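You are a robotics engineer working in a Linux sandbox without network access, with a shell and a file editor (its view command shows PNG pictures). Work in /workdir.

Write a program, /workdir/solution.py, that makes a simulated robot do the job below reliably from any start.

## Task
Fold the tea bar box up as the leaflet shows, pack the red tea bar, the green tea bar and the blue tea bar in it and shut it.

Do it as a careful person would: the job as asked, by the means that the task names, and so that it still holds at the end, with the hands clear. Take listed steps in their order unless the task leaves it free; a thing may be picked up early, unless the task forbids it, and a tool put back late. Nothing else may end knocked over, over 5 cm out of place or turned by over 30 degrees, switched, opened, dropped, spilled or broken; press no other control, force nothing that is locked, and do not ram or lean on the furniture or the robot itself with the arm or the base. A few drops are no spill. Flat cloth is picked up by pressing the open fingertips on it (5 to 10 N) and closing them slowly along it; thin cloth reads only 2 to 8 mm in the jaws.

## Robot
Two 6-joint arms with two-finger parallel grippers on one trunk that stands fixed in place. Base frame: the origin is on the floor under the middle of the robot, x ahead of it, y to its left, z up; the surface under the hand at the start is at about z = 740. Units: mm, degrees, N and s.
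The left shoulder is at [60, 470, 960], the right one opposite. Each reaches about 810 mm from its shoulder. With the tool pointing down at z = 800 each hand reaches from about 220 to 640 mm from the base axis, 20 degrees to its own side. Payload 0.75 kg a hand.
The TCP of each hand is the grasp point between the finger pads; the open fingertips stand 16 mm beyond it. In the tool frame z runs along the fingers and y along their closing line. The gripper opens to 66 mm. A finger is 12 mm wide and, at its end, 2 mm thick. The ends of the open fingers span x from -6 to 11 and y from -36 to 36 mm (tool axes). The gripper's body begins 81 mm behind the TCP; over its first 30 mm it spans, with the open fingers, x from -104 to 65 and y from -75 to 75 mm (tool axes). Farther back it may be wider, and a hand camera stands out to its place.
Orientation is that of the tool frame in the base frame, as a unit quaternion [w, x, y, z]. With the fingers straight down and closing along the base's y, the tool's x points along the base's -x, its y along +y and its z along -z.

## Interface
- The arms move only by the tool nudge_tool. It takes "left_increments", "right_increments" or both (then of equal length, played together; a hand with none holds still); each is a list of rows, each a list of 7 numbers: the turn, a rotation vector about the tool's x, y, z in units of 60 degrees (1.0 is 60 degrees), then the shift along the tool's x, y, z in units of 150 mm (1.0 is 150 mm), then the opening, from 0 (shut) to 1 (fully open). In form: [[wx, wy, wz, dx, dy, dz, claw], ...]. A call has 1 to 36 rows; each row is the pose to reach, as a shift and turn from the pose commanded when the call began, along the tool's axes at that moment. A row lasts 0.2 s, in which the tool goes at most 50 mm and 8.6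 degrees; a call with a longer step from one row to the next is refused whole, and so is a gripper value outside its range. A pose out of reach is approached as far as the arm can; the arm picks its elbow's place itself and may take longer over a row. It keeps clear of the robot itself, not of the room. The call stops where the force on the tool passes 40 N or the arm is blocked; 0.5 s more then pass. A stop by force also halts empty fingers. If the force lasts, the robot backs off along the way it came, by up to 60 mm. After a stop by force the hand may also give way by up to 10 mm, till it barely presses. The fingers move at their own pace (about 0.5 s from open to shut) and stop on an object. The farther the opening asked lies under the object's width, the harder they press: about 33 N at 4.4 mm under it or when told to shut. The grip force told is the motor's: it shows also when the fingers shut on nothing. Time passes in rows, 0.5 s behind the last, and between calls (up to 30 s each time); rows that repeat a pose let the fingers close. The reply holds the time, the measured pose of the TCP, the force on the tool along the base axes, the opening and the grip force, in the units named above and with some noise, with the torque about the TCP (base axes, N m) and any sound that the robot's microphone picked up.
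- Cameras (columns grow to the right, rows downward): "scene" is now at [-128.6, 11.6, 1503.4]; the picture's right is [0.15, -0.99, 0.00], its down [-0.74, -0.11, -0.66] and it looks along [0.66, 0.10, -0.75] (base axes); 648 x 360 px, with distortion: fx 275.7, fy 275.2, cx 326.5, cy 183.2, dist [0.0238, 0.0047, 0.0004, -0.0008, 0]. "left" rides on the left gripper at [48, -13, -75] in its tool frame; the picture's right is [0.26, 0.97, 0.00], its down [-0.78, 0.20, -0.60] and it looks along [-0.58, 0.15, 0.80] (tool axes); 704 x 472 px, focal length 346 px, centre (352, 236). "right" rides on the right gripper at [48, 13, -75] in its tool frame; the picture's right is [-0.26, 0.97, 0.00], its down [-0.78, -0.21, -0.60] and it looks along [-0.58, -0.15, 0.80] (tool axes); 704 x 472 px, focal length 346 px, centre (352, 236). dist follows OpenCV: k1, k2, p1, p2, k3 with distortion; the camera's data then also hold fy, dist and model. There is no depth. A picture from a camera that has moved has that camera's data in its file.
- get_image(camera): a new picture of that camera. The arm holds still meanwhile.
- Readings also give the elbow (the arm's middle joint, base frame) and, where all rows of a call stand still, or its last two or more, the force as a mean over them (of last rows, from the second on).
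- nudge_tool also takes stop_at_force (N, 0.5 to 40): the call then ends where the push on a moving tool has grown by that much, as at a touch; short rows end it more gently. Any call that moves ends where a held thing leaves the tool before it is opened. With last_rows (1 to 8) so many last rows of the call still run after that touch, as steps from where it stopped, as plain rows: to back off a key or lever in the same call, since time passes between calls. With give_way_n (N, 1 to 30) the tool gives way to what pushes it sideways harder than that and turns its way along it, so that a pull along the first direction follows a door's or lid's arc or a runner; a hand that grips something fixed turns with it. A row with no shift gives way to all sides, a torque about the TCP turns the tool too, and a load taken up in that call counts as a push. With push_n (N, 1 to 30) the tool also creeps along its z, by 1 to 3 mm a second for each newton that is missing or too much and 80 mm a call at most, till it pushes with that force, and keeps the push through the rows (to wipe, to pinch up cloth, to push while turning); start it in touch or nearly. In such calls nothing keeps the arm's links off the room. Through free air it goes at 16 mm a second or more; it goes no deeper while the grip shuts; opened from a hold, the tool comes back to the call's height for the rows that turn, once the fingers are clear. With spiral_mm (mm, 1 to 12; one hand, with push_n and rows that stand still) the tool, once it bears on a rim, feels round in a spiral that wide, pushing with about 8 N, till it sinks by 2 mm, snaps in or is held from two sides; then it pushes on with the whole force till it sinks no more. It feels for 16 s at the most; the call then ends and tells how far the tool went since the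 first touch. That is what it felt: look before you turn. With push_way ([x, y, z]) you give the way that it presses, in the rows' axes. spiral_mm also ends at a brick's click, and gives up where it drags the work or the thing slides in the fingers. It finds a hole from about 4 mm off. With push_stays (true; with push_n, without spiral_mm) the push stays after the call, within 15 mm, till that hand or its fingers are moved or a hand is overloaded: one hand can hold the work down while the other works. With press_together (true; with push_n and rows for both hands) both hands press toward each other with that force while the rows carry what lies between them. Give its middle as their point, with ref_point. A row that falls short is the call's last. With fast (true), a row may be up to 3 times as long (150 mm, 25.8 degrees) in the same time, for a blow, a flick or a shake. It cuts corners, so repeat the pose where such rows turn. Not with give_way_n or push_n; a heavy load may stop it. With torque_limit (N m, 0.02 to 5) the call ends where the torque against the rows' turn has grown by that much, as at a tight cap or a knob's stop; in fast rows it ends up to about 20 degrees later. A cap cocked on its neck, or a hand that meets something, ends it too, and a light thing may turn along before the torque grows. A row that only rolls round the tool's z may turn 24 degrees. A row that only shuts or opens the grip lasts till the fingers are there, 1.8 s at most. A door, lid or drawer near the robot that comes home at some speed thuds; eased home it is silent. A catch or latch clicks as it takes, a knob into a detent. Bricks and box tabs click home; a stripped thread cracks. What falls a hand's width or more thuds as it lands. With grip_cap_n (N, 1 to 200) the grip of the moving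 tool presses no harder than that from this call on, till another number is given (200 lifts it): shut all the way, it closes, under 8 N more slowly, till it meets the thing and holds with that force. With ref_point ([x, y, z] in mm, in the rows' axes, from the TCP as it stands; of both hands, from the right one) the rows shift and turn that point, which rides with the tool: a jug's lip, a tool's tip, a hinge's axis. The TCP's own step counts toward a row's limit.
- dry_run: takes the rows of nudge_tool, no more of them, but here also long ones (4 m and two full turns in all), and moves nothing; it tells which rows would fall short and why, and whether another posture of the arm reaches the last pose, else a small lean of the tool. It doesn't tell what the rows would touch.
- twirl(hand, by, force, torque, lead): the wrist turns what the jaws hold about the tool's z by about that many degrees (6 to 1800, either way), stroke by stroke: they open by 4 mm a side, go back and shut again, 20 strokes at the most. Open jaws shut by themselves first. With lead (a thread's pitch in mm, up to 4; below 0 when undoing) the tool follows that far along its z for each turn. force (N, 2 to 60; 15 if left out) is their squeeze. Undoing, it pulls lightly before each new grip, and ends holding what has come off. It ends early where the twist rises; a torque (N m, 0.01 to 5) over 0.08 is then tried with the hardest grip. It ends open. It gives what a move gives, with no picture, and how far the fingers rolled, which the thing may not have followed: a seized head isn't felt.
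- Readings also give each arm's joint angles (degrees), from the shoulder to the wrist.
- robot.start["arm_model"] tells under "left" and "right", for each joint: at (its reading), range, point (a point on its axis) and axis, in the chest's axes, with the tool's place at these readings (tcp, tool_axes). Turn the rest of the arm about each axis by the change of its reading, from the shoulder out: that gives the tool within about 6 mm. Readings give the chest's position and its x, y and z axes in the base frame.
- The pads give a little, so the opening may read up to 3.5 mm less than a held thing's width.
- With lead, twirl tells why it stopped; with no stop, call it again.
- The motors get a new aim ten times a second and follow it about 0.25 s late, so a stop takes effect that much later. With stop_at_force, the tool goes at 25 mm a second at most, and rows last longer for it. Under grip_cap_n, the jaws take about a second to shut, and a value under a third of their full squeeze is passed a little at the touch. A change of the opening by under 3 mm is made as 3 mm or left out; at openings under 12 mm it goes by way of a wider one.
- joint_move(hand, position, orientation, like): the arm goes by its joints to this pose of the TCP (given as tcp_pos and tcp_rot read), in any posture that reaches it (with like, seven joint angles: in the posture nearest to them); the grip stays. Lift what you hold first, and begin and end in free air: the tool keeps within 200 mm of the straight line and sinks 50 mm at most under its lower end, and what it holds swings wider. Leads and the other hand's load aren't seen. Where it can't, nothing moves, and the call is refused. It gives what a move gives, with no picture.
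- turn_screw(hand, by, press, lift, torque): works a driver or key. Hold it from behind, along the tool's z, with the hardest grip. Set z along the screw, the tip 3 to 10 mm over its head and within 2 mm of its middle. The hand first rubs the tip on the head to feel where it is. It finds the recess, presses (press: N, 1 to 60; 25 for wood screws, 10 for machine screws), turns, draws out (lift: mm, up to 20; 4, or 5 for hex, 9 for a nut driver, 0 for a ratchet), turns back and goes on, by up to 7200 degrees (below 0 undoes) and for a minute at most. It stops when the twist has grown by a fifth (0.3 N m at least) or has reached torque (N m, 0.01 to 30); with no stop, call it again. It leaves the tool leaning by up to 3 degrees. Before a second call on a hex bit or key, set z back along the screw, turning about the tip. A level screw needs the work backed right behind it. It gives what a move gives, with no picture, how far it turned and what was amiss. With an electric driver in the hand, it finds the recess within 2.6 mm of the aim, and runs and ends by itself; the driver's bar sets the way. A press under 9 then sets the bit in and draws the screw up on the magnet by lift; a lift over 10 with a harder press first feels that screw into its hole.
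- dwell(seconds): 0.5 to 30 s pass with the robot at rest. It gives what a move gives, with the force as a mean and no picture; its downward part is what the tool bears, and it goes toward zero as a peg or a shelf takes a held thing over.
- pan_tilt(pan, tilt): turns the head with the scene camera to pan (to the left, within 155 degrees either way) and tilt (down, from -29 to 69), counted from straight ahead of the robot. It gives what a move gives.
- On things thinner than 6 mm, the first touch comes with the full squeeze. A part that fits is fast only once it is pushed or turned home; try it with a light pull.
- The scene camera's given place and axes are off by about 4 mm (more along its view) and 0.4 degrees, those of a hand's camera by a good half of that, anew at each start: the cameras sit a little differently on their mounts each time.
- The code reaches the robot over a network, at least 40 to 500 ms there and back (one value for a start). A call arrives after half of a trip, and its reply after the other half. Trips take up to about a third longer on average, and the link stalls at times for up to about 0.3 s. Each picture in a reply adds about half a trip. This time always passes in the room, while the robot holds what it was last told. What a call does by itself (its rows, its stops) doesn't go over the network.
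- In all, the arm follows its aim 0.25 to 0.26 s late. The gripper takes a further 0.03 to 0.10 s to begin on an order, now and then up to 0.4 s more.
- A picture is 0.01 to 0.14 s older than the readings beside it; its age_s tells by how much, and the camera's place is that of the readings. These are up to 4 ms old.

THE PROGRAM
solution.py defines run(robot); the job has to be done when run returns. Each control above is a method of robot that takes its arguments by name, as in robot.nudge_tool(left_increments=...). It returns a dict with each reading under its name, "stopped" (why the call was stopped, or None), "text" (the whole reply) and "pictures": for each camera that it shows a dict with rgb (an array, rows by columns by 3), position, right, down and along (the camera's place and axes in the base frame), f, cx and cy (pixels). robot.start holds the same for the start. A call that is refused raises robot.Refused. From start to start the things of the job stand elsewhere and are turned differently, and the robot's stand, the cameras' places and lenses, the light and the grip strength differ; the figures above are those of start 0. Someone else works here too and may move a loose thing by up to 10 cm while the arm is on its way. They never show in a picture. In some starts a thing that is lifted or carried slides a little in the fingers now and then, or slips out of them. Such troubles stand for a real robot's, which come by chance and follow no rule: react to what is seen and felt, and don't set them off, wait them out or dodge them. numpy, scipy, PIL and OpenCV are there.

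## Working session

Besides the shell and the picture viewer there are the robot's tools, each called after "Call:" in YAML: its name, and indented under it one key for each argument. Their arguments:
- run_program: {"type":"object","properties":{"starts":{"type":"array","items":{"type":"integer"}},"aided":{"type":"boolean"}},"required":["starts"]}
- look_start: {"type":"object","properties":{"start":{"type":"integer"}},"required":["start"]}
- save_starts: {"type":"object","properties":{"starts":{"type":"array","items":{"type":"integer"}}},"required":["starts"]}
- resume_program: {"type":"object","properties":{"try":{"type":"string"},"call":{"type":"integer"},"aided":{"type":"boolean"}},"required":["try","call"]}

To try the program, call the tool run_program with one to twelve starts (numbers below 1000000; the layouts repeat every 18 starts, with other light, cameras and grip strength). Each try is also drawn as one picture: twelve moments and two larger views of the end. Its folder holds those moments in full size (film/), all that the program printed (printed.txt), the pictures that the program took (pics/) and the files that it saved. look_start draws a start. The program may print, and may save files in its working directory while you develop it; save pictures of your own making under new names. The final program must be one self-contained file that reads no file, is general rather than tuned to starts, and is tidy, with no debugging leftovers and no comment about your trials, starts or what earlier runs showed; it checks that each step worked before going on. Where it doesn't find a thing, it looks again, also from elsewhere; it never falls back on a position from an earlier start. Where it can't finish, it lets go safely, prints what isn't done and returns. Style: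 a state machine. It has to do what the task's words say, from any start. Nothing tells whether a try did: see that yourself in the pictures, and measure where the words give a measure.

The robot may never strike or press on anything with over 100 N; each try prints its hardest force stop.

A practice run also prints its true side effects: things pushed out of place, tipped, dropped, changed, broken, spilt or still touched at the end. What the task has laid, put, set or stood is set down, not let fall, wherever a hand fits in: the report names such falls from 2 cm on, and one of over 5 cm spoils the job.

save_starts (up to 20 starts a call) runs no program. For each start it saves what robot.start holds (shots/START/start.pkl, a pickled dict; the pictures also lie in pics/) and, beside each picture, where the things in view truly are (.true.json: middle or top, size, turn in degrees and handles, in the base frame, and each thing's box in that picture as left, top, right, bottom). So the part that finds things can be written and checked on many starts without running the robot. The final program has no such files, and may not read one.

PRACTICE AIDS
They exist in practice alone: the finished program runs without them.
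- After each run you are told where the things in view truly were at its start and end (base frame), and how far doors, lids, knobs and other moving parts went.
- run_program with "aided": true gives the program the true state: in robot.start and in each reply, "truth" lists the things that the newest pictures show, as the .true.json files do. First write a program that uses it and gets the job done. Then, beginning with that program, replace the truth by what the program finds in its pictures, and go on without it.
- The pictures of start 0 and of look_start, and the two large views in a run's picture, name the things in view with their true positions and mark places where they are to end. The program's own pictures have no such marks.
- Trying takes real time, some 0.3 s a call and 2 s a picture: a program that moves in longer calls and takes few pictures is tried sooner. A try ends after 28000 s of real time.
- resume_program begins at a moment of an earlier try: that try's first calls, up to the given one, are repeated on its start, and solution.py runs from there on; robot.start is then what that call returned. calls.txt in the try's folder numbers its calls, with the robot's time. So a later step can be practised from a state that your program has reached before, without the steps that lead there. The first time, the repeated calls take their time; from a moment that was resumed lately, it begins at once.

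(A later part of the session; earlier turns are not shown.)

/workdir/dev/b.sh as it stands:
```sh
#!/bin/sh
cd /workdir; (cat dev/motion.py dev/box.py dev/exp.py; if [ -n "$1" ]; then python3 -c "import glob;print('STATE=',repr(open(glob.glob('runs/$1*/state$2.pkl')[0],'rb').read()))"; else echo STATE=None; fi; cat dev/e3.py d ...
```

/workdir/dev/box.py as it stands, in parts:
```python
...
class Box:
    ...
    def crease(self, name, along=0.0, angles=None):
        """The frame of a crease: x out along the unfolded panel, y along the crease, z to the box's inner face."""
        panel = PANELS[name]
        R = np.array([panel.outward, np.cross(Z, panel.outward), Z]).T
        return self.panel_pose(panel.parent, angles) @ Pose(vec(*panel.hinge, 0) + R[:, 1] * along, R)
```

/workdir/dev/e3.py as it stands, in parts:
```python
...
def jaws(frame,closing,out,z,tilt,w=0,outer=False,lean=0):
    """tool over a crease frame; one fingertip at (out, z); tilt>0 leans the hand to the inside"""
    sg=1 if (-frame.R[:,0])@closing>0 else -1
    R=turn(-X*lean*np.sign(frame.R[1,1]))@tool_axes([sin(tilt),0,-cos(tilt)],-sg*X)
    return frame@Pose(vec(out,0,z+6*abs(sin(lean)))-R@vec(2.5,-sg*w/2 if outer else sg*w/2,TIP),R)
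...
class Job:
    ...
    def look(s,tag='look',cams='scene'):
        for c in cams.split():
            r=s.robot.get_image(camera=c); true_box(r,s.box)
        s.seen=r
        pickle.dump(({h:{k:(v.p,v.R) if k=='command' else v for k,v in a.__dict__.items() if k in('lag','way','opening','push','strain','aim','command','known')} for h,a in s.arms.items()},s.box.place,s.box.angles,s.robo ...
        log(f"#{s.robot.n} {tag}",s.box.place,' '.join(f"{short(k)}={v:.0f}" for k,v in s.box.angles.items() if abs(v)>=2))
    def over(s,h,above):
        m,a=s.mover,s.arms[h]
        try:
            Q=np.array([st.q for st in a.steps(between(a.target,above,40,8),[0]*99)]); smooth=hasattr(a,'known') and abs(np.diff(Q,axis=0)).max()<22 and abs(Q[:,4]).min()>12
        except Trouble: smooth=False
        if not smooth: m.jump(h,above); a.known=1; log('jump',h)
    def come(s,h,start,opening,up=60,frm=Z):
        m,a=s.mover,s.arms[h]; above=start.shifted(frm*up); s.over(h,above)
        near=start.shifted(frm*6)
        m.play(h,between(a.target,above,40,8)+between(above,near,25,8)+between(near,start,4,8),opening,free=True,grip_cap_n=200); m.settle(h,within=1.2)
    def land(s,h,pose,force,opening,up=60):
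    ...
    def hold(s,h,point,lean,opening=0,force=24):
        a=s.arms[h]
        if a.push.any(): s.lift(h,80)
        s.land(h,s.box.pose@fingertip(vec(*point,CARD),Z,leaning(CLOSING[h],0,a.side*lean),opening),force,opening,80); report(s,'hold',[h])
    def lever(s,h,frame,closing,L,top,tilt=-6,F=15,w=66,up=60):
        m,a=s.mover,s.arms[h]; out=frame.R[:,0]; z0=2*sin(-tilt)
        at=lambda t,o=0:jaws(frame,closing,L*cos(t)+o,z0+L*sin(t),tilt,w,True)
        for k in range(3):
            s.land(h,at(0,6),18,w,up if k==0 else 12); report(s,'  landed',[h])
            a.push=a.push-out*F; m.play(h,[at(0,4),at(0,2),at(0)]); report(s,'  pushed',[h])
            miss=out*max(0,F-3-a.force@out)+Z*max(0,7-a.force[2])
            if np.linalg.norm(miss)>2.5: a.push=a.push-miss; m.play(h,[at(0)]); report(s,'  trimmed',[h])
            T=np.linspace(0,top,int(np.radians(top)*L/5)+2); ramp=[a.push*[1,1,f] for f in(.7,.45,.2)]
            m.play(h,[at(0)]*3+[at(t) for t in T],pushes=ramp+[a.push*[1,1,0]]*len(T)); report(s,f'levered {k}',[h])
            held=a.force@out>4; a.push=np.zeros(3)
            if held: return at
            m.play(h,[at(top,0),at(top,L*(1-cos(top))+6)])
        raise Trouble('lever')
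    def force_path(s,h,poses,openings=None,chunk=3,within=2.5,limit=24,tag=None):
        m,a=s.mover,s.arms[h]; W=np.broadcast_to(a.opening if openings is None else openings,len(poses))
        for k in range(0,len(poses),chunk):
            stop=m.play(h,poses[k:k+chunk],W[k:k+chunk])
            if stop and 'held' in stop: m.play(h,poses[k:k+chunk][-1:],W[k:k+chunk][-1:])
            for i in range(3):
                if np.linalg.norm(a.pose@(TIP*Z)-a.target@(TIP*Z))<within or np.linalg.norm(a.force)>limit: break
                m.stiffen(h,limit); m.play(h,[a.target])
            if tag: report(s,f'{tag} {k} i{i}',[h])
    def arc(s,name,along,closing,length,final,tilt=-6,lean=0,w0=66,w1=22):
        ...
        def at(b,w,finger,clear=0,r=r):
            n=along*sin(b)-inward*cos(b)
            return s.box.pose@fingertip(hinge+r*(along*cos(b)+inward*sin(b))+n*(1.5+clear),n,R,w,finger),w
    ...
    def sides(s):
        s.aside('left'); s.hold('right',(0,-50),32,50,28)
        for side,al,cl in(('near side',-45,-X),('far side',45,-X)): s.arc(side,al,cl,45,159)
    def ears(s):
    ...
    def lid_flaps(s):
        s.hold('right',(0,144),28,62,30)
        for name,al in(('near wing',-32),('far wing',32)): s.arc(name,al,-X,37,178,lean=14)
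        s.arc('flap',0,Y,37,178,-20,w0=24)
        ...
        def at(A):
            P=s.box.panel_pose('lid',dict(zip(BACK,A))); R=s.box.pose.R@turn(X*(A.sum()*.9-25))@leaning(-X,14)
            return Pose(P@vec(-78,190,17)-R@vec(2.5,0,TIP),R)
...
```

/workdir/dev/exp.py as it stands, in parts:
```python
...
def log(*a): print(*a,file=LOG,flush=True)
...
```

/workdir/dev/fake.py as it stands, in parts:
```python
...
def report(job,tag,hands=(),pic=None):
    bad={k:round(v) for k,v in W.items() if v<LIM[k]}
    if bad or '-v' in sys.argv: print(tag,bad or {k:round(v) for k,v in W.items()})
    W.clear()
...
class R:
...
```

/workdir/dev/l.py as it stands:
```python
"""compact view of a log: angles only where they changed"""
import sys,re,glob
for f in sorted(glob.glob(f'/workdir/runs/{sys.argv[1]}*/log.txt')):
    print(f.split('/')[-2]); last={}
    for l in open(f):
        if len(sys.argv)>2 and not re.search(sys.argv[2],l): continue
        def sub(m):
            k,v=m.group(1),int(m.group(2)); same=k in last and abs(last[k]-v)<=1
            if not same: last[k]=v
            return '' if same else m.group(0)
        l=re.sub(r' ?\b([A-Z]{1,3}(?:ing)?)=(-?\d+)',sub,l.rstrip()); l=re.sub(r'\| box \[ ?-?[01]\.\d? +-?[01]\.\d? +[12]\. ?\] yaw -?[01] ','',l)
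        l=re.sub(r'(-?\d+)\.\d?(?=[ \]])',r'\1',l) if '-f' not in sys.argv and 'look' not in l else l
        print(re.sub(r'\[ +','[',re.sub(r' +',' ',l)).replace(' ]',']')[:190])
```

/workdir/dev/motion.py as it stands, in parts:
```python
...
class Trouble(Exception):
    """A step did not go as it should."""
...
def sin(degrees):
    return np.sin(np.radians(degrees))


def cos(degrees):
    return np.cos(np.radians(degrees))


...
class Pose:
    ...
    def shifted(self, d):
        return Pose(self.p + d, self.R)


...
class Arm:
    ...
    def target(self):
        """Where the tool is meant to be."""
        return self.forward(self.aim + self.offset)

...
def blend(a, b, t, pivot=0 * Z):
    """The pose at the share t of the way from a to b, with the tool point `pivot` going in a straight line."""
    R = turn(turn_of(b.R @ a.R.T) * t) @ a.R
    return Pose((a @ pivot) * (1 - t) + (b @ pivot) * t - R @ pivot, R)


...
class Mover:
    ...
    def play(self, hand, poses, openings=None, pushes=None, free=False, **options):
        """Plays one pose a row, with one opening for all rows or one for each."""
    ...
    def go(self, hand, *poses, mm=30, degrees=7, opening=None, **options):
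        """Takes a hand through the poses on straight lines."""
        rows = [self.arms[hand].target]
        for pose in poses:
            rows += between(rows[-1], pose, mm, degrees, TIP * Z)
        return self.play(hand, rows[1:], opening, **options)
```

```bash
cd /workdir; python3 dev/l.py 045 . -f
```

```text
045_start4
410 #245 hold: WT=83 IW=96 NS=90 NBE=92 FS=90 FBE=94 | r tip [2.1 142.1 3.1] e [2.1 0.3 -1.5] F [3.2 3.6 28.2] w 62.0
417 #250 landed: | l tip [-91.9 217.8 4.4] e [0.3 0.3 0.7] F [0.2 1.7 18.2] w 65.1
419 #251 pushed: | l tip [-89.2 216.7 4.6] e [-3. -0.8 0.9] F [-13.4 4.5 18.3] w 66.0
422 #252 levered 0: | l tip [-55.4 221. 34.3] e [21.3 3.5 5.9] F [-0.7 -0.2 -1.] w 65.7
429 #257 landed: | l tip [-93.4 218. 4.4] e [-1.2 0.5 0.7] F [-1.3 0.5 19.5] w 65.6
430 #258 pushed: | l tip [-91.3 216.9 4.4] e [-5.1 -0.6 0.7] F [-17.1 5.3 22.7] w 66.0
433 #259 levered 1: | l tip [-56.3 221.8 34.9] e [20.4 4.3 6.5] F [0.3 -0.1 -2.2] w 65.7
439 #263 landed: | l tip [-92. 217.4 4.4] e [0.1 -0.1 0.8] F [-0.5 1.1 19.2] w 65.1
441 #264 pushed: | l tip [-89.1 216. 4.5] e [-2.9 -1.5 0.8] F [-13.6 3.1 19.] w 66.0
444 #265 levered 2: | l tip [-55.6 221.7 34.5] e [21.1 4.2 6.1] F [0. -0.5 -0.9] w 65.7
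```

```bash
cd /workdir; cat > dev/r.py <<'E'
PRECISE=('near wing','far wing','flap','lid')
def trial(s,name,al,closing,L,tilt,press,F,step=2,w=66):
    m,a=s.mover,s.arms['left']; frame=s.box.crease(name,al); out=frame.R[:,0]
    z0=2*sin(-tilt); at=lambda o,z=0:jaws(frame,closing,o+np.sqrt(L*L-z*z),z0+z,tilt,w,True)
    log(f'--- {name} tilt {tilt} press {press} F {F}')
    s.land('left',at(5),press,w,25)
    a.push=a.push-out*F; m.play('left',[at(3),at(1),at(0)]); report(s,'pushed',['left']); p=a.push
    for f in(.6,.3): a.push=p*[1,1,f]; m.play('left',[at(0)]); report(s,'unloaded',['left'])
    s.robot.get_image(camera='left')
    a.push=p*[1,1,0]
    for z in np.arange(0,24,step):
        m.play('left',[at(0,z)]); report(s,f'z {z}',['left'])
        if a.force@out<3: break
    a.push=np.zeros(3); m.play('left',[at(3,z),at(12,z+5),at(12,25)]); s.look('look','left scene')
def run(robot):
    s=Job(robot,4); s.hold('right',(0,144),28,62,30)
    trial(s,'near wing',-25,-X,37,-6,14,15)
    trial(s,'far wing',25,-X,37,-6,14,15)
    trial(s,'flap',0,Y,36.8,-20,14,15,w=24)
E
dev/b.sh 044_start4 237; python3 dev/fake.py
```

```text
238 get_image  [0.2, -0.4, 0.6] [-0.4, 0.4, -0.6] [278.7, 78.4, 1062.2] [395.3, -228.2, 1000.6] 
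  -- [373.  -55.4  -2.3] FW=89 WT=83 IW=96 NS=90 NFE=90 NBE=92 FS=90 FFE=90 FBE=94
pushed {'hands': 1}
239 get_image  [0.2, -0.4, 0.6] [-0.4, 0.4, -0.6] [278.7, 78.4, 1062.2] [395.3, -228.2, 1000.6] 
  -- [373.  -55.4  -2.3] FW=89 WT=83 IW=96 NS=90 NFE=90 NBE=92 FS=90 FFE=90 FBE=94
240 get_image  [0.2, -0.4, 0.6] [-0.4, 0.4, -0.6] [278.7, 78.4, 1062.2] [395.3, -228.2, 1000.6] 
  -- [373.  -55.4  -2.3] FW=89 WT=83 IW=96 NS=90 NFE=90 NBE=92 FS=90 FFE=90 FBE=94
```

Call:
resume_program:
  try: "044_start4"
  call: 237
  aided: true

```text
start 4: the program ran to its end; ended at 484 s after 71 calls; force stops 0; side effects: gs flat box lid is still touched; picture: runs/046_start4/film.png
truly, at the start (base frame, mm): tea bar box middle [404.0, 11.0, 741.0], turned -6.0 degrees; tea bar middle [405.0, -271.0, 749.0], turned 91.0 degrees; tea bar box inside top [405.0, 13.0, 743.0], turned -6.0 degrees; tea bar middle [597.0, -99.0, 749.0], turned -78.0 degrees; tea bar middle [518.0, -218.0, 749.0], turned -51.0 degrees; tea bar box left back ear middle [305.0, 115.0, 741.0], turned to 0.0 degrees (shut 90.0, open 0.0); tea bar box back wall middle [414.0, 105.0, 741.0], turned to -0.0 degrees (shut 90.0, open 0.0); tea bar box left side middle [296.0, 22.0, 741.0], turned to 0.0 degrees (shut 90.0, open 0.0); tea bar box left lid wing middle [325.0, 206.0, 741.0], turned to 0.0 degrees (shut 90.0, open 0.0); tea bar box lid middle [423.0, 193.0, 741.0], turned to -0.0 degrees (shut 90.0, open 0.0); tea bar box left front ear middle [286.0, -75.0, 741.0], turned to -0.0 degrees (shut 90.0, open 0.0); tea bar box front wall middle [395.0, -83.0, 741.0], turned to -0.0 degrees (shut 90.0, open 0.0); tea bar box right back ear middle [522.0, 93.0, 741.0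], turned to 0.0 degrees (shut 90.0, open 0.0); tea bar box right side middle [513.0, 0.0, 741.0], turned to 0.0 degrees (shut 90.0, open 0.0); tea bar box right lid wing middle [522.0, 186.0, 741.0], turned to 0.0 degrees (shut 90.0, open 0.0); tea bar box lid flap middle [431.0, 277.0, 741.0], turned to 0.0 degrees (shut 90.0, open 0.0)
truly, at the end (base frame, mm): tea bar box middle [372.0, -56.0, 742.0], turned -1.0 degrees; tea bar middle [405.0, -271.0, 749.0], turned 91.0 degrees; tea bar box inside top [372.0, -54.0, 743.0], turned -1.0 degrees; tea bar middle [597.0, -99.0, 749.0], turned -78.0 degrees; tea bar box back wall middle [374.0, 39.0, 741.0], turned to -0.1 degrees (shut 90.0, open 0.0); tea bar box lid flap middle [378.0, 212.0, 741.0], turned to 0.0 degrees (shut 90.0, open 0.0); tea bar box lid middle [376.0, 128.0, 741.0], turned to 0.1 degrees (shut 90.0, open 0.0); tea bar box right back ear middle [435.0, 9.0, 764.0], turned to 93.8 degrees (shut 90.0, open 0.0); tea bar box left back ear middle [313.0, 13.0, 764.0], turned to 91.7 degrees (shut 90.0, open 0.0); tea bar box right lid wing middle [475.0, 128.0, 744.0], turned to 8.8 degrees (shut 90.0, open 0.0); tea bar box left lid wing middle [278.0, 133.0, 742.0], turned to 0.2 degrees (shut 90.0, open 0.0); tea bar box right side middle [459.0, -58.0, 764.0], turned to 89.9 degrees (shut 90.0, open 0.0); tea bar box left side middle [286.0, -54.0, 764.0], turned to 89.9 degrees (shut 90.0, open 0.0); tea bar box inner wall middle [371.0, -120.0, 765.0], turned to 95.9 degrees (shut 90.0, open 0.0); tea bar box wall top middle [371.0, -124.0, 787.0], turned to 83.1 degrees (shut 90.0, open 0.0); leaflet middle [703.0, 202.0, 873.0], turned -71.0 degrees
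truly, parts that move: tea bar box left back ear turns from 90 (shut) to 0 (open) degrees: 0 at the start, 0 to 91.7 on the way, 91.7 at the end; tea bar box back wall turns from 90 (shut) to 0 (open) degrees: -0 at the start, -0.1 to -0 on the way, -0.1 at the end; tea bar box left side turns from 90 (shut) to 0 (open) degrees: 0 at the start, 0 to 89.9 on the way, 89.9 at the end; tea bar box left lid wing turns from 90 (shut) to 0 (open) degrees: 0 at the start, 0 to 13.9 on the way, 0.2 at the end; tea bar box lid turns from 90 (shut) to 0 (open) degrees: -0 at the start, -0 to 0.1 on the way, 0.1 at the end; tea bar box left front ear turns from 90 (shut) to 0 (open) degrees: -0 at the start, -0 to -0 on the way, -0 at the end; tea bar box front wall turns from 90 (shut) to 0 (open) degrees: -0 at the start, -0 to 89.4 on the way, 89.4 at the end; tea bar box right back ear turns from 90 (shut) to 0 (open) degrees: 0 at the start, 0 to 93.8 on the way, 93.8 at the end
ts'] [15.3, -2.0, -2.6] [-1.0, 0.0, 34.1] [466.6, 155.9, 767.3] [380.5, 71.5, 755.5] 
283 nudge_tool ['left_increments'] [15.6, -1.9, -2.3] [0.4, 0.0, 33.3] [466.4, 156.4, 768.4] [380.3, 71.5, 755.5] 
284 nudge_tool ['left_increments'] [15.7, -2.6, -3.0] [0.0, -1.1, 34.4] [465.0, 157.1, 771.0] [379.6, 71.6, 755.4] 
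285 nudge_tool ['left_increments'] [14.2, -2.9, -2.5] [0.2, 0.2, 33.4] [464.1, 157.0, 772.9] [379.5, 71.6, 755.5] 
286 nudge_tool ['left_increments'] [13.4, -2.5, -1.9] [-0.2, -0.5, 32.1] [462.9, 157.1, 776.3] [379.4, 71.6, 755.5] 
287 nudge_tool ['left_increments'] [13.4, -1.4, -1.6] [0.5, -0.2, 32.2] [461.5, 157.3, 779.0] [379.4, 71.6, 755.5] 
288 nudge_tool ['left_increments'] [-3.1, 2.8, 1.7] [0.1, 2.0, 32.1] [468.9, 155.6, 783.9] [379.5, 71.6, 755.4] 
291 nudge_tool ['left_increments'] [-1.0, -0.7, 0.0] [0.6, 1.1, 33.2] [380.6, 231.5, 766.0] [379.5, 71.6, 755.4] 
292 nudge_tool ['left_increments'] [0.4, 0.9, -0.5] [0.6, 0.8, 32.5] [379.2, 231.6, 765.6] [379.5, 71.6, 755.4] 
293 nudge_tool ['left_increments'] [-5.0, 5.5, 9.7] [1.4, 3.1, 32.6] [379.5, 230.1, 760.9] [379.6, 71.5, 755.3] 
294 nudge_tool ['left_increments'] [-1.0, 0.1, 14.9] [1.3, 2.9, 31.1] [379.6, 230.9, 760.8] [379.6, 71.6, 755.3] 
295 nudge_tool ['left_increments'] [-1.2, 12.2, 10.5] [-1.4, 0.0, 33.7] [379.2, 225.3, 761.2] [379.6, 71.5, 755.3] 
296 nudge_tool ['left_increments'] [-0.7, 10.7, 9.2] [0.0, -1.0, 33.9] [379.2, 224.9, 761.3] [379.6, 71.5, 755.3] 
297 nudge_tool ['left_increments'] [-0.8, 8.8, 2.8] [-0.5, -0.5, 33.9] [379.2, 225.0, 761.2] [379.6, 71.5, 755.3] 
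299 nudge_tool ['left_increments'] [-1.3, 10.4, 2.0] [-1.5, -0.2, 33.3] [379.2, 224.8, 761.3] [379.6, 71.5, 755.3] 
300 nudge_tool ['left_increments'] [1.2, 10.9, -2.8] [-1.2, -1.0, 33.8] [379.1, 224.1, 762.5] [379.6, 71.4, 755.3] 
301 nudge_tool ['left_increments'] [0.6, 11.6, -3.4] [-1.2, -0.8, 33.7] [379.1, 224.1, 762.9] [379.6, 71.4, 755.4] 
302 nudge_tool ['left_increments'] [0.4, 10.1, -3.1] [-0.3, -0.5, 34.0] [379.2, 224.4, 765.6] [379.6, 71.4, 755.4] 
303 nudge_tool ['left_increments'] [-0.1, 10.5, -3.2] [-0.3, -0.6, 33.1] [379.2, 224.1, 767.5] [379.6, 71.4, 755.4] 
304 nudge_tool ['left_increments'] [0.5, 9.1, -3.8] [-1.5, -0.6, 33.9] [379.3, 223.7, 769.0] [379.6, 71.4, 755.4] 
305 nudge_tool ['left_increments'] [0.6, 1.2, -0.9] [1.4, 3.4, 30.2] [378.5, 217.3, 774.2] [379.5, 71.4, 755.4] 
306 nudge_tool ['left_increments'] [0.5, 0.2, -2.0] [0.4, 1.2, 32.1] [378.8, 228.6, 785.3] [379.6, 71.5, 755.4]
```

```bash
cd /workdir; cat runs/046*/log.txt | sed -E 's/ ?\b(FW|WT|IW|NS|NFE|NBE|FS|FFE|FBE)=[0-9]+//g; s/ +/ /g' | cut -c1-170
```

```text
411 #246 hold: | box [-0. -0.6 2. ] yaw 0 | r tip [ 2.1 142.7 3.1] e [ 2.1 0.9 -1.6] F [ 1.9 3. 31.5] w 61.8 
--- near wing tilt -6 press 14 F 15
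418 #250 pushed: | box [-0. -0.6 2. ] yaw 0 | l tip [-83.8 209.3 4.7] e [ 2.4 -1.2 1. ] F [-11.8 3.5 15.3] w 66.0 
419 #251 unloaded: | box [-0. -0.6 2. ] yaw 0 | l tip [-83.6 209.3 4.7] e [ 2.6 -1.2 1. ] F [-10.6 3.3 11.6] w 66.0 
420 #252 unloaded: | box [-0. -0.6 2. ] yaw 0 | l tip [-83.6 209.2 4.6] e [ 2.6 -1.3 1. ] F [-10.7 2.1 7.9] w 66.0 
422 #254 z 0: | box [-0. -0.6 2. ] yaw 0 | l tip [-83.5 209.2 4.7] e [ 2.7 -1.3 1. ] F [-13.5 3.3 7.6] w 66.0 
423 #255 z 2: NWing=0.3 | box [-0. -0.6 2. ] yaw 0 | l tip [-83.4 209.3 4.7] e [ 2.7 -1.2 -1. ] F [-9.8 -0.6 -2.5] w 66.0 
424 #256 z 4: NWing=1.7 | box [-0. -0.6 2. ] yaw 0 | l tip [-82.9 209.2 5.7] e [ 3.1 -1.3 -2. ] F [-10.6 2. -3.3] w 66.0 
425 #257 z 6: NWing=4.8 | box [-0. -0.6 2. ] yaw 0 | l tip [-82.8 209. 7.6] e [ 2.9 -1.5 -2. ] F [-9.6 -0.3 -3.5] w 66.0 
426 #258 z 8: NWing=7.9 | box [-0. -0.6 2. ] yaw 0 | l tip [-82.7 209.2 9.8] e [ 2.6 -1.3 -1.9] F [-10.1 0.4 -4. ] w 66.0 
428 #259 z 10: NWing=11.6 | box [-0. -0.6 2. ] yaw 0 | l tip [-82.5 209.1 12. ] e [ 2.3 -1.4 -1.7] F [-9.9 0.3 -3.9] w 66.0 
429 #260 z 12: NWing=13.9 | box [-0. -0.6 2. ] yaw 0 | l tip [-82.2 209.2 13.7] e [ 2. -1.3 -1.9] F [-9.9 -1. -4. ] w 66.0 
430 #261 z 14: | box [-0. -0.6 2. ] yaw 0 | l tip [-62.2 214.9 22.8] e [21.3 4.4 5.1] F [ 0.6 1. -1.9] w 65.7 
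#264 look [372.8 -55.8 -2.4]
--- far wing tilt -6 press 14 F 15
 !! clearance hands 1 table 87 platform 43
443 #272 pushed: | box [ 0.2 -0.2 2. ] yaw 0 | l tip [ 89.6 210.2 4.2] e [ 3.4 -0.3 0.6] F [13.4 -0.5 15.3] w 66.0 
444 #273 unloaded: | box [ 0.2 -0.2 2. ] yaw 0 | l tip [ 88.2 210. 4.2] e [ 2. -0.5 0.6] F [12.1 0.5 12.5] w 66.0 
445 #274 unloaded: | box [ 0.2 -0.2 2. ] yaw 0 | l tip [ 87.8 210. 4.3] e [ 1.6 -0.5 0.7] F [9.8 1.4 7.5] w 66.0 
447 #276 z 0: | box [ 0.2 -0.2 2. ] yaw 0 | l tip [ 87.8 210. 4.2] e [ 1.7 -0.5 0.7] F [9.8 1.2 5.9] w 66.0 
448 #277 z 2: | box [ 0.2 -0.2 2. ] yaw 0 | l tip [ 87.4 209.9 4.5] e [ 1.3 -0.6 -1.1] F [14.1 -3. 0.7] w 66.0 
449 #278 z 4: FWing=0.2 | box [ 0.2 -0.2 2. ] yaw 0 | l tip [ 86.4 210.6 4.3] e [ 0.4 0.1 -3.2] F [14.1 -1.3 -1.6] w 66.0 
450 #279 z 6: FWing=1.1 | box [ 0.2 -0.2 2. ] yaw 0 | l tip [ 85.5 210.9 5.3] e [-0.2 0.4 -4.2] F [14.5 -0.7 -1.6] w 66.0 
451 #280 z 8: FWing=4.5 | box [ 0.2 -0.2 2. ] yaw 0 | l tip [ 84.8 211.3 7.3] e [-0.5 0.8 -4.2] F [14.3 -1.1 -2.5] w 66.0 
452 #281 z 10: FWing=6.7 | box [ 0.2 -0.2 2. ] yaw 0 | l tip [ 84.7 211.4 8.9] e [-0.1 0.9 -4.7] F [15. -1.7 -3.6] w 66.0 
454 #282 z 12: FWing=8.9 | box [-0.8 -0.2 2. ] yaw 0 | l tip [ 84.1 211.3 10.5] e [-0.1 0.8 -5.1] F [15.4 -1.4 -2.6] w 66.0 
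455 #283 z 14: FWing=11.3 | box [-0.8 -0.2 2. ] yaw 0 | l tip [ 83.8 211.8 11.7] e [ 0.4 1.3 -5.9] F [15.7 -1.2 -2.3] w 66.0 
456 #284 z 16: FWing=15.1 | box [-0.8 -0.2 2. ] yaw 1 | l tip [ 82.4 212.5 14.3] e [-0.2 2. -5.3] F [15.8 -1.9 -3. ] w 66.0 
457 #285 z 18: FWing=18.1 | box [-0.8 -0.2 2. ] yaw 1 | l tip [ 81.5 212.3 16.2] e [-0. 1.8 -5.4] F [14.3 -2.3 -2.5] w 66.0 
458 #286 z 20: FWing=23.7 | box [-0.8 -0.2 2. ] yaw 1 | l tip [ 80.3 212.4 19.6] e [-0. 1.9 -4. ] F [13.5 -1.9 -1.9] w 66.0 
459 #287 z 22: FWing=28.5 | box [-0.8 -0.2 2. ] yaw 1 | l tip [ 78.9 212.5 22.3] e [-0. 2. -3.3] F [13.4 -0.8 -1.6] w 66.0 
#290 look [372.4 -55.6 -1.1] FWing=9
--- flap tilt -20 press 14 F 15
471 #295 pushed: FWing=8.8 | box [-0.4 -0.4 2. ] yaw 0 | l tip [ 2.7 273.2 5.5] e [ 0.2 -1.5 0.8] F [-1.4 12.2 10.5] w 24.7 
472 #296 unloaded: FWing=8.8 | box [-0.4 -0.4 2. ] yaw 0 | l tip [ 2.7 272.8 5.6] e [ 0.2 -1.9 0.9] F [-0.9 10.7 9.2] w 25.1 
473 #297 unloaded: NWing=0.2 FWing=8.8 | box [-0.4 -0.4 2. ] yaw 0 | l tip [ 2.7 272.9 5.4] e [ 0.2 -1.8 0.7] F [-1. 8.8 2.8] w 24.9 
474 #299 z 0: NWing=0.2 FWing=8.8 | box [-0.4 -0.4 2. ] yaw 0 | l tip [ 2.7 272.8 5.5] e [ 0.2 -2. 0.8] F [-1.5 10.4 2. ] w 25.3 
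476 #300 z 2: F=1.9 NWing=0.2 FWing=8.8 | box [-0.4 -0.4 2. ] yaw 0 | l tip [ 2.6 272. 6.7] e [ 0.1 -2.6 0. ] F [ 1. 10.9 -2.8] w 25.9 
477 #301 z 4: F=2.5 NWing=0.2 FWing=8.8 | box [-0.4 -0.4 2. ] yaw 0 | l tip [ 2.6 272.1 7.2] e [ 0.1 -2.4 -1.5] F [ 0.4 11.6 -3.4] w 25.9 
478 #302 z 6: F=6.7 NWing=0.2 FWing=8.8 | box [-0.4 -0.4 2. ] yaw 0 | l tip [ 2.7 272.3 9.9] e [ 0.2 -1.9 -0.8] F [ 0.2 10.1 -3.1] w 25.5 
479 #303 z 8: F=9.8 NWing=0.2 FWing=8.8 | box [-0.4 -0.4 2. ] yaw 0 | l tip [ 2.7 272. 11.8] e [ 0.2 -1.8 -0.9] F [-0.3 10.5 -3.2] w 25.5 
480 #304 z 10: F=12.3 NWing=0.2 FWing=8.8 | box [-0.4 -0.4 2. ] yaw 0 | l tip [ 2.8 271.6 13.3] e [ 0.3 -1.7 -1.4] F [ 0.3 9.1 -3.8] w 25.5 
481 #305 z 12: NWing=0.2 FWing=8.8 | box [-0.4 -0.4 2. ] yaw 0 | l tip [ 2.1 265. 18.6] e [-0.4 -7.7 1.9] F [ 0.6 1.2 -0.9] w 23.5 
#308 look [372.4 -55.8 -1.2] FWing=9
```

```bash
cd /workdir; python3 - <<'E'
s=open('dev/e3.py').read()
a=s.index("    def lever(s"); b=s.index("    def force_path")
s=s[:a]+'''    def lever(s,h,frame,closing,L,top,tilt=-6,F=19,w=66,up=60):
        m,a=s.mover,s.arms[h]; out=frame.R[:,0]; z0=2*sin(-tilt); first=np.degrees(5/L)
        at=lambda t,o=0:jaws(frame,closing,L*cos(t)+o,z0+L*sin(t),tilt,w,True)
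        for k in range(3):
            s.land(h,at(0,6),14,w,up if k==0 else 12); p=a.push
            m.play(h,[at(0,4),at(0,2)]+[at(0)]*5+[at(first/2),at(first)],pushes=[p-out*F*f for f in(.4,.8,1,1)]+[p*f-out*F for f in(.7,.45,.2,0,0)]); report(s,'  pushed',[h])
            if a.force@out>F/4:
                a.push=a.push-out*np.clip(F-a.force@out,-4,8)
                T=np.linspace(first,top,int(np.radians(top)*L/5)+1)
                m.play(h,[at(t) for t in T]); report(s,f'levered {k}',[h])
            held=a.force@out>F/4; a.push=np.zeros(3)
            if held: return at
            m.play(h,[at(top/2,0),at(top/2,L*(1-cos(top/2))+6)])
        raise Trouble('lever')
'''+s[b:]
s=s.replace("(('near wing',-32),('far wing',32))","(('near wing',-25),('far wing',25))")
s=s.replace("s.hold('right',(0,-50),32,50,28)","s.hold('right',(0,-25),32,62,30)").replace("(('near side',-45,-X),('far side',45,-X)): s.arc(side,al,cl,45,159)","(('near side',-40,-X),('far side',40,-X)): s.arc(side,al,cl,45,159,lean=12)")
s=s.replace("above=start.shifted(frm*up); s.over(h,above)","above=start.shifted(frm*up)\n        if h=='left' and s.arms['right'].push.any() and up>20 and a.target.p[2]<900 and np.linalg.norm(a.target.p-above.p)>100: m.go(h,blend(a.target,above,.5).shifted(Y*45+Z*10),mm=45)\n        s.over(h,above)")
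open('dev/e3.py','w').write(s)
open('dev/r.py','w').write('''def run(robot):
    s=Job(robot,4); s.lid_flaps()
''')
E
dev/b.sh 044_start4 237; python3 dev/fake.py
```

```text
  -- [373.  -55.4  -2.3] FW=89 WT=83 IW=96 NS=90 NFE=90 NBE=92 NWing=95 FS=90 FFE=90 FBE=94
  -- [373.  -55.4  -2.3] FW=89 WT=83 IW=96 NS=90 NFE=90 NBE=92 NWing=95 FS=90 FFE=90 FBE=94 FWing=95
arc 3 i0 {'hands': 15}
look {'hands': 15}
  -- [373.  -55.4  -2.3] FW=89 WT=83 IW=96 F=95 NS=90 NFE=90 NBE=92 NWing=95 FS=90 FFE=90 FBE=94 FWing=95
```

Call:
resume_program:
  try: "044_start4"
  call: 237
  aided: true

```text
start 4: the program crashed; ended at 511 s after 68 calls; force stops 0; side effects: gs flat box lid is still touched; picture: runs/047_start4/film.png
truly, at the start (base frame, mm): tea bar box middle [404.0, 11.0, 741.0], turned -6.0 degrees; tea bar middle [405.0, -271.0, 749.0], turned 91.0 degrees; tea bar box inside top [405.0, 13.0, 743.0], turned -6.0 degrees; tea bar middle [597.0, -99.0, 749.0], turned -78.0 degrees; tea bar middle [518.0, -218.0, 749.0], turned -51.0 degrees; tea bar box left back ear middle [305.0, 115.0, 741.0], turned to 0.0 degrees (shut 90.0, open 0.0); tea bar box back wall middle [414.0, 105.0, 741.0], turned to -0.0 degrees (shut 90.0, open 0.0); tea bar box left side middle [296.0, 22.0, 741.0], turned to 0.0 degrees (shut 90.0, open 0.0); tea bar box left lid wing middle [325.0, 206.0, 741.0], turned to 0.0 degrees (shut 90.0, open 0.0); tea bar box lid middle [423.0, 193.0, 741.0], turned to -0.0 degrees (shut 90.0, open 0.0); tea bar box left front ear middle [286.0, -75.0, 741.0], turned to -0.0 degrees (shut 90.0, open 0.0); tea bar box front wall middle [395.0, -83.0, 741.0], turned to -0.0 degrees (shut 90.0, open 0.0); tea bar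 box right back ear middle [522.0, 93.0, 741.0], turned to 0.0 degrees (shut 90.0, open 0.0); tea bar box right side middle [513.0, 0.0, 741.0], turned to 0.0 degrees (shut 90.0, open 0.0); tea bar box right lid wing middle [522.0, 186.0, 741.0], turned to 0.0 degrees (shut 90.0, open 0.0); tea bar box lid flap middle [431.0, 277.0, 741.0], turned to 0.0 degrees (shut 90.0, open 0.0)
truly, at the end (base frame, mm): tea bar box middle [372.0, -58.0, 742.0], turned -3.0 degrees; tea bar middle [405.0, -271.0, 749.0], turned 91.0 degrees; tea bar box inside top [372.0, -56.0, 743.0], turned -3.0 degrees; tea bar middle [597.0, -99.0, 749.0], turned -78.0 degrees; tea bar box lid flap middle [384.0, 206.0, 753.0], turned to 39.6 degrees (shut 90.0, open 0.0); tea bar box back wall middle [376.0, 37.0, 741.0], turned to -0.1 degrees (shut 90.0, open 0.0); tea bar box lid middle [380.0, 125.0, 741.0], turned to 0.1 degrees (shut 90.0, open 0.0); tea bar box right back ear middle [436.0, 6.0, 764.0], turned to 93.8 degrees (shut 90.0, open 0.0); tea bar box left back ear middle [314.0, 13.0, 764.0], turned to 91.7 degrees (shut 90.0, open 0.0); tea bar box right lid wing middle [460.0, 125.0, 758.0], turned to 99.3 degrees (shut 90.0, open 0.0); tea bar box left lid wing middle [301.0, 132.0, 758.0], turned to 98.5 degrees (shut 90.0, open 0.0); tea bar box right side middle [458.0, -62.0, 764.0], turned to 89.9 degrees (shut 90.0, open 0.0); tea bar box left side middle [285.0, -54.0, 764.0], turned to 89.9 degrees (shut 90.0, open 0.0); tea bar box inner wall middle [369.0, -122.0, 765.0], turned to 95.9 degrees (shut 90.0, open 0.0); tea bar box wall top middle [369.0, -126.0, 787.0], turned to 83.1 degrees (shut 90.0, open 0.0); tea bar box front wall middle [369.0, -129.0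, 764.0], turned to 89.4 degrees (shut 90.0, open 0.0)
truly, parts that move: tea bar box left back ear turns from 90 (shut) to 0 (open) degrees: 0 at the start, 0 to 91.7 on the way, 91.7 at the end; tea bar box back wall turns from 90 (shut) to 0 (open) degrees: -0 at the start, -0.1 to -0 on the way, -0.1 at the end; tea bar box left side turns from 90 (shut) to 0 (open) degrees: 0 at the start, 0 to 89.9 on the way, 89.9 at the end; tea bar box left lid wing turns from 90 (shut) to 0 (open) degrees: 0 at the start, 0 to 172 on the way, 98.5 at the end; tea bar box lid turns from 90 (shut) to 0 (open) degrees: -0 at the start, -0 to 0.1 on the way, 0.1 at the end; tea bar box left front ear turns from 90 (shut) to 0 (open) degrees: -0 at the start, -0 to -0 on the way, -0 at the end; tea bar box front wall turns from 90 (shut) to 0 (open) degrees: -0 at the start, -0 to 89.4 on the way, 89.4 at the end; tea bar box right back ear turns from 90 (shut) to 0 (open) degrees: 0 at the start, 0 to 93.8 on the way, 93.8 at the end
e_tool ['left_increments'] [-0.5, 14.6, -2.4] [-0.6, -2.3, 34.5] [386.6, 222.1, 764.7] [383.3, 68.7, 755.4] 
291 nudge_tool ['left_increments'] [0.6, 0.1, -1.6] [0.6, -0.7, 33.0] [373.1, 183.3, 793.7] [383.3, 68.8, 755.4] 
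292 nudge_tool ['left_increments'] [2.0, -1.3, -1.6] [0.2, -0.6, 33.1] [387.1, 228.6, 776.0] [383.3, 68.8, 755.4] 
293 nudge_tool ['left_increments'] [-0.9, 0.2, 1.0] [0.9, -0.8, 32.7] [386.3, 230.3, 765.5] [383.3, 68.8, 755.4] 
294 nudge_tool ['left_increments'] [-6.9, 5.2, 12.9] [1.2, 0.9, 30.9] [386.5, 230.8, 760.8] [383.4, 68.7, 755.4] 
295 nudge_tool ['left_increments'] [0.6, -0.7, 14.7] [-0.1, 1.2, 32.6] [386.5, 231.7, 760.7] [383.3, 68.8, 755.4] 
296 nudge_tool ['left_increments'] [1.1, 14.2, -2.1] [-1.1, -2.8, 35.1] [385.8, 221.7, 764.5] [383.3, 68.6, 755.4] 
297 nudge_tool ['left_increments'] [-0.5, 0.9, 0.5] [-0.3, 0.1, 33.8] [378.8, 184.7, 800.4] [383.3, 68.5, 755.4] 
298 nudge_tool ['left_increments'] [2.0, -0.1, -0.3] [-0.2, -1.0, 33.7] [387.5, 229.0, 775.5] [383.3, 68.5, 755.4] 
299 nudge_tool ['left_increments'] [-1.2, 0.0, 2.6] [0.7, -1.2, 34.0] [387.5, 230.1, 766.1] [383.3, 68.5, 755.4] 
300 nudge_tool ['left_increments'] [1.8, -0.9, 0.4] [0.0, 0.3, 33.1] [387.5, 230.2, 765.7] [383.3, 68.5, 755.4] 
301 nudge_tool ['left_increments'] [2.3, -1.3, -1.2] [0.3, -1.6, 33.1] [387.0, 230.4, 765.7] [383.3, 68.6, 755.4] 
302 nudge_tool ['left_increments'] [-5.4, 4.1, 8.4] [0.5, 1.6, 31.7] [387.9, 230.7, 760.8] [383.3, 68.5, 755.4] 
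303 nudge_tool ['left_increments'] [0.7, -1.9, 11.7] [0.4, 0.1, 32.3] [388.0, 231.1, 760.7] [383.3, 68.6, 755.4] 
304 nudge_tool ['left_increments'] [-0.6, 0.7, -2.4] [-0.2, -2.4, 33.0] [375.8, 200.9, 769.4] [383.3, 68.5, 755.4] 
305 nudge_tool ['left_increments'] [1.3, -1.4, -2.4] [0.0, -1.4, 33.1] [387.0, 230.4, 773.3] [383.3, 68.5, 755.4] 
Traceback (most recent call last):
  File "solution.py", line 681, in run
    s=Job(robot,4); s.lid_flaps()
                    ~~~~~~~~~~~^^
  File "solution.py", line 658, in lid_flaps
    s.arc('flap',0,Y,37,178,-20,w0=24)
    ~~~~~^^^^^^^^^^^^^^^^^^^^^^^^^^^^^
  File "solution.py", line 575, in arc
    at=s.lever('left',frame,closing,length,top,tilt,w=w0)
  File "solution.py", line 563, in lever
    raise Trouble('lever')
<run_path>.Trouble: lever
```

```bash
cd /workdir; python3 dev/l.py 047
```

```text
047_start4
411 #246 hold: WT=83 IW=96 NS=90 NBE=92 FS=90 FBE=94 | r tip [3 142 3] e [3 0 -1] F [2 2 33] w 61.8
422 #252 pushed: NWing=4 | l tip [-82 210 7] e [3 -0 -1] F [-12 0 -3] w 66.0
424 #253 levered 0: NWing=69 | box [1 -2 2] yaw -2 | l tip [-52 211 41] e [24 0 12] F [-7 1 5] w 66.0
426 #254 dropped: NWing=35 | box [1 -2 2] yaw -2 | l tip [-91 210 6] e [-1 -0 -0] F [-0 0 0] w 65.7
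429 #255 arc 120: NWing=84 | box [1 -2 2] yaw -2 | l tip [-64 206 27] e [-9 -4 -1] F [-6 1 2] w 22.8
434 #259 arc 0 i2: NWing=146 | box [1 -2 2] yaw -2 | l tip [-38 213 19] e [7 3 -0] F [-3 -1 1] w 22.5
439 #263 arc 3 i2: NWing=172 | box [1 -2 2] yaw -2 | l tip [-32 212 9] e [8 1 3] F [1 4 12] w 21.2
#265 look [373.8 -58.4 -4.4] FW=89 NFE=90 NWing=98 FFE=90
454 #272 pushed: | l tip [83 210 4] e [-2 -0 -3] F [16 0 -2] w 66.0
456 #273 levered 0: FWing=35 | l tip [73 212 26] e [-3 1 -2] F [14 1 1] w 66.0
458 #274 dropped: FWing=13 | l tip [90 207 8] e [0 -2 2] F [3 -2 -0] w 65.8
461 #275 arc 120: FWing=92 | l tip [64 213 34] e [9 2 5] F [6 -1 1] w 22.4
466 #279 arc 0 i2: FWing=152 | l tip [41 212 17] e [-4 1 -3] F [0 1 3] w 22.3
471 #283 arc 3 i2: FWing=172 | l tip [40 209 8] e [-1 -1 2] F [-4 6 20] w 20.2
#285 look [372. -57.2 -2.7] FWing=99
486 #290 pushed: F=5 | l tip [2 271 8] e [0 -2 -0] F [-1 14 -2] w 26.6
488 #291 levered 0: | l tip [-9 231 38] e [-11 -33 8] F [0 0 -1] w 23.9
496 #296 pushed: | l tip [1 271 8] e [-0 -3 -1] F [0 14 -2] w 26.9
499 #297 levered 1: F=47 | l tip [-3 233 45] e [-5 -32 15] F [-0 0 0] w 23.8
510 #304 pushed: F=53 | l tip [-7 249 13] e [-9 -24 4] F [-0 0 -2] w 24.0
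```

```bash
cd /workdir; python3 -c "
import json
for t in json.load(open('shots/4/pics/000_scene.true.json')) if isinstance(json.load(open('shots/4/pics/000_scene.true.json')),list) else json.load(open('shots/4/pics/000_scene.true.json'))['things']:
    if t['name'] in('tea bar',) or 'bar box'==t['name'][-7:] or 'inside' in t['name']: print(t)
"; python3 - <<'E'
import json,numpy as np
for n in range(18):
    T=json.load(open(f'/workdir/shots/{n}/pics/000_scene.true.json')); T=T if isinstance(T,list) else T['things']
    o=''
    for t in T:
        if t['name']=='tea bar':
            x,y=t['centre'][:2]; r=np.hypot(x-60,y+470); a=(t['yaw']-np.degrees(np.arctan2(y+470,x-60))+90)%180-90
            o+=f"({x:4.0f},{y:4.0f}) yaw {t['yaw']:4.0f} r {r:3.0f} off {a:3.0f} | "
    print(n,o)
E
```

```text
{'name': 'tea bar box', 'centre': [404.0, 11.0, 741.0], 'size': [173.0, 143.0, 3.0], 'yaw': -6.0, 'tilt': 0, 'foot_top_z': [740.0, 743.0], 'box': [317, 184, 370, 234]}
{'name': 'tea bar', 'centre': [405.0, -271.0, 749.0], 'size': [85.0, 38.0, 18.0], 'yaw': 91.0, 'tilt': 0, 'foot_top_z': [740.0, 758.0], 'box': [418, 207, 448, 222]}
{'name': 'tea bar box inside', 'top': [405.0, 13.0, 743.0], 'size': [146.0, 106.0], 'yaw': -6.0}
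{'name': 'tea bar', 'centre': [597.0, -99.0, 749.0], 'size': [85.0, 38.0, 18.0], 'yaw': -78.0, 'tilt': 0, 'foot_top_z': [740.0, 758.0], 'box': [365, 161, 391, 172]}
{'name': 'tea bar', 'centre': [518.0, -218.0, 749.0], 'size': [85.0, 38.0, 18.0], 'yaw': -51.0, 'tilt': 0, 'foot_top_z': [740.0, 758.0], 'box': [400, 176, 426, 195]}
0 ( 568,-317) yaw   29 r 531 off  12 | ( 413,-242) yaw  169 r 420 off -44 | ( 632,-202) yaw -165 r 632 off -10 | 
1 ( 267,-215) yaw -123 r 328 off   6 | ( 510,-282) yaw    6 r 488 off -17 | ( 485,-170) yaw  144 r 520 off -71 | 
2 ( 337,-179) yaw   78 r 402 off  32 | ( 648,-231) yaw  -93 r 635 off  65 | ( 455,-183) yaw  139 r 488 off -77 | 
3 ( 296,-107) yaw  -26 r 433 off -83 | ( 571, -37) yaw -122 r 670 off  18 | ( 445,-132) yaw  116 r 512 off  75 | 
4 ( 405,-271) yaw   91 r 398 off  61 | ( 597, -99) yaw  -78 r 653 off  67 | ( 518,-218) yaw  -51 r 523 off -80 | 
5 ( 351,-287) yaw   29 r 344 off  -3 | ( 475,-225) yaw -150 r 482 off  -1 | ( 623,-276) yaw  -62 r 595 off -81 | 
6 ( 287,-192) yaw -103 r 359 off  26 | ( 284,-327) yaw  -90 r 266 off  57 | ( 442,-125) yaw   21 r 515 off -21 | 
7 ( 394,-139) yaw   -6 r 470 off -51 | ( 454,-264) yaw -126 r 445 off  26 | ( 543,-140) yaw  -44 r 585 off -78 | 
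8 ( 298, -79) yaw  153 r 458 off -86 | ( 396, -75) yaw   69 r 519 off  19 | ( 509,-235) yaw -148 r 507 off   4 | 
9 ( 278, -90) yaw  161 r 438 off -79 | ( 435,-117) yaw -131 r 515 off   6 | ( 584,-169) yaw   65 r 604 off  35 | 
10 ( 336,-201) yaw   80 r 385 off  36 | ( 610,-121) yaw  -41 r 651 off -73 | ( 450,-177) yaw -126 r 488 off  17 | 
11 ( 316, -96) yaw  118 r 453 off  62 | ( 429,-189) yaw   53 r 464 off  16 | ( 632,-119) yaw  150 r 671 off -62 | 
12 ( 232,-123) yaw    3 r 387 off -61 | ( 384,-225) yaw    9 r 406 off -28 | ( 487,-205) yaw -107 r 503 off  41 | 
13 ( 339,-284) yaw  172 r 335 off -42 | ( 337,-198) yaw -144 r 388 off  -8 | ( 488,-203) yaw  143 r 504 off -69 | 
14 ( 329,-138) yaw    1 r 427 off -50 | ( 535,-184) yaw   46 r 554 off  15 | ( 506, -79) yaw   66 r 593 off  25 | 
15 ( 337, -61) yaw  142 r 494 off  86 | ( 454,-193) yaw  106 r 482 off  71 | ( 504, -83) yaw  124 r 589 off  83 | 
16 ( 289, -91) yaw  -22 r 443 off -81 | ( 456,-191) yaw  135 r 484 off -80 | ( 571,-163) yaw -160 r 596 off -11 | 
17 ( 378, -71) yaw  102 r 510 off  51 | ( 474,-131) yaw   55 r 535 off  16 | ( 587, -91) yaw -147 r 649 off  -3 | 
```

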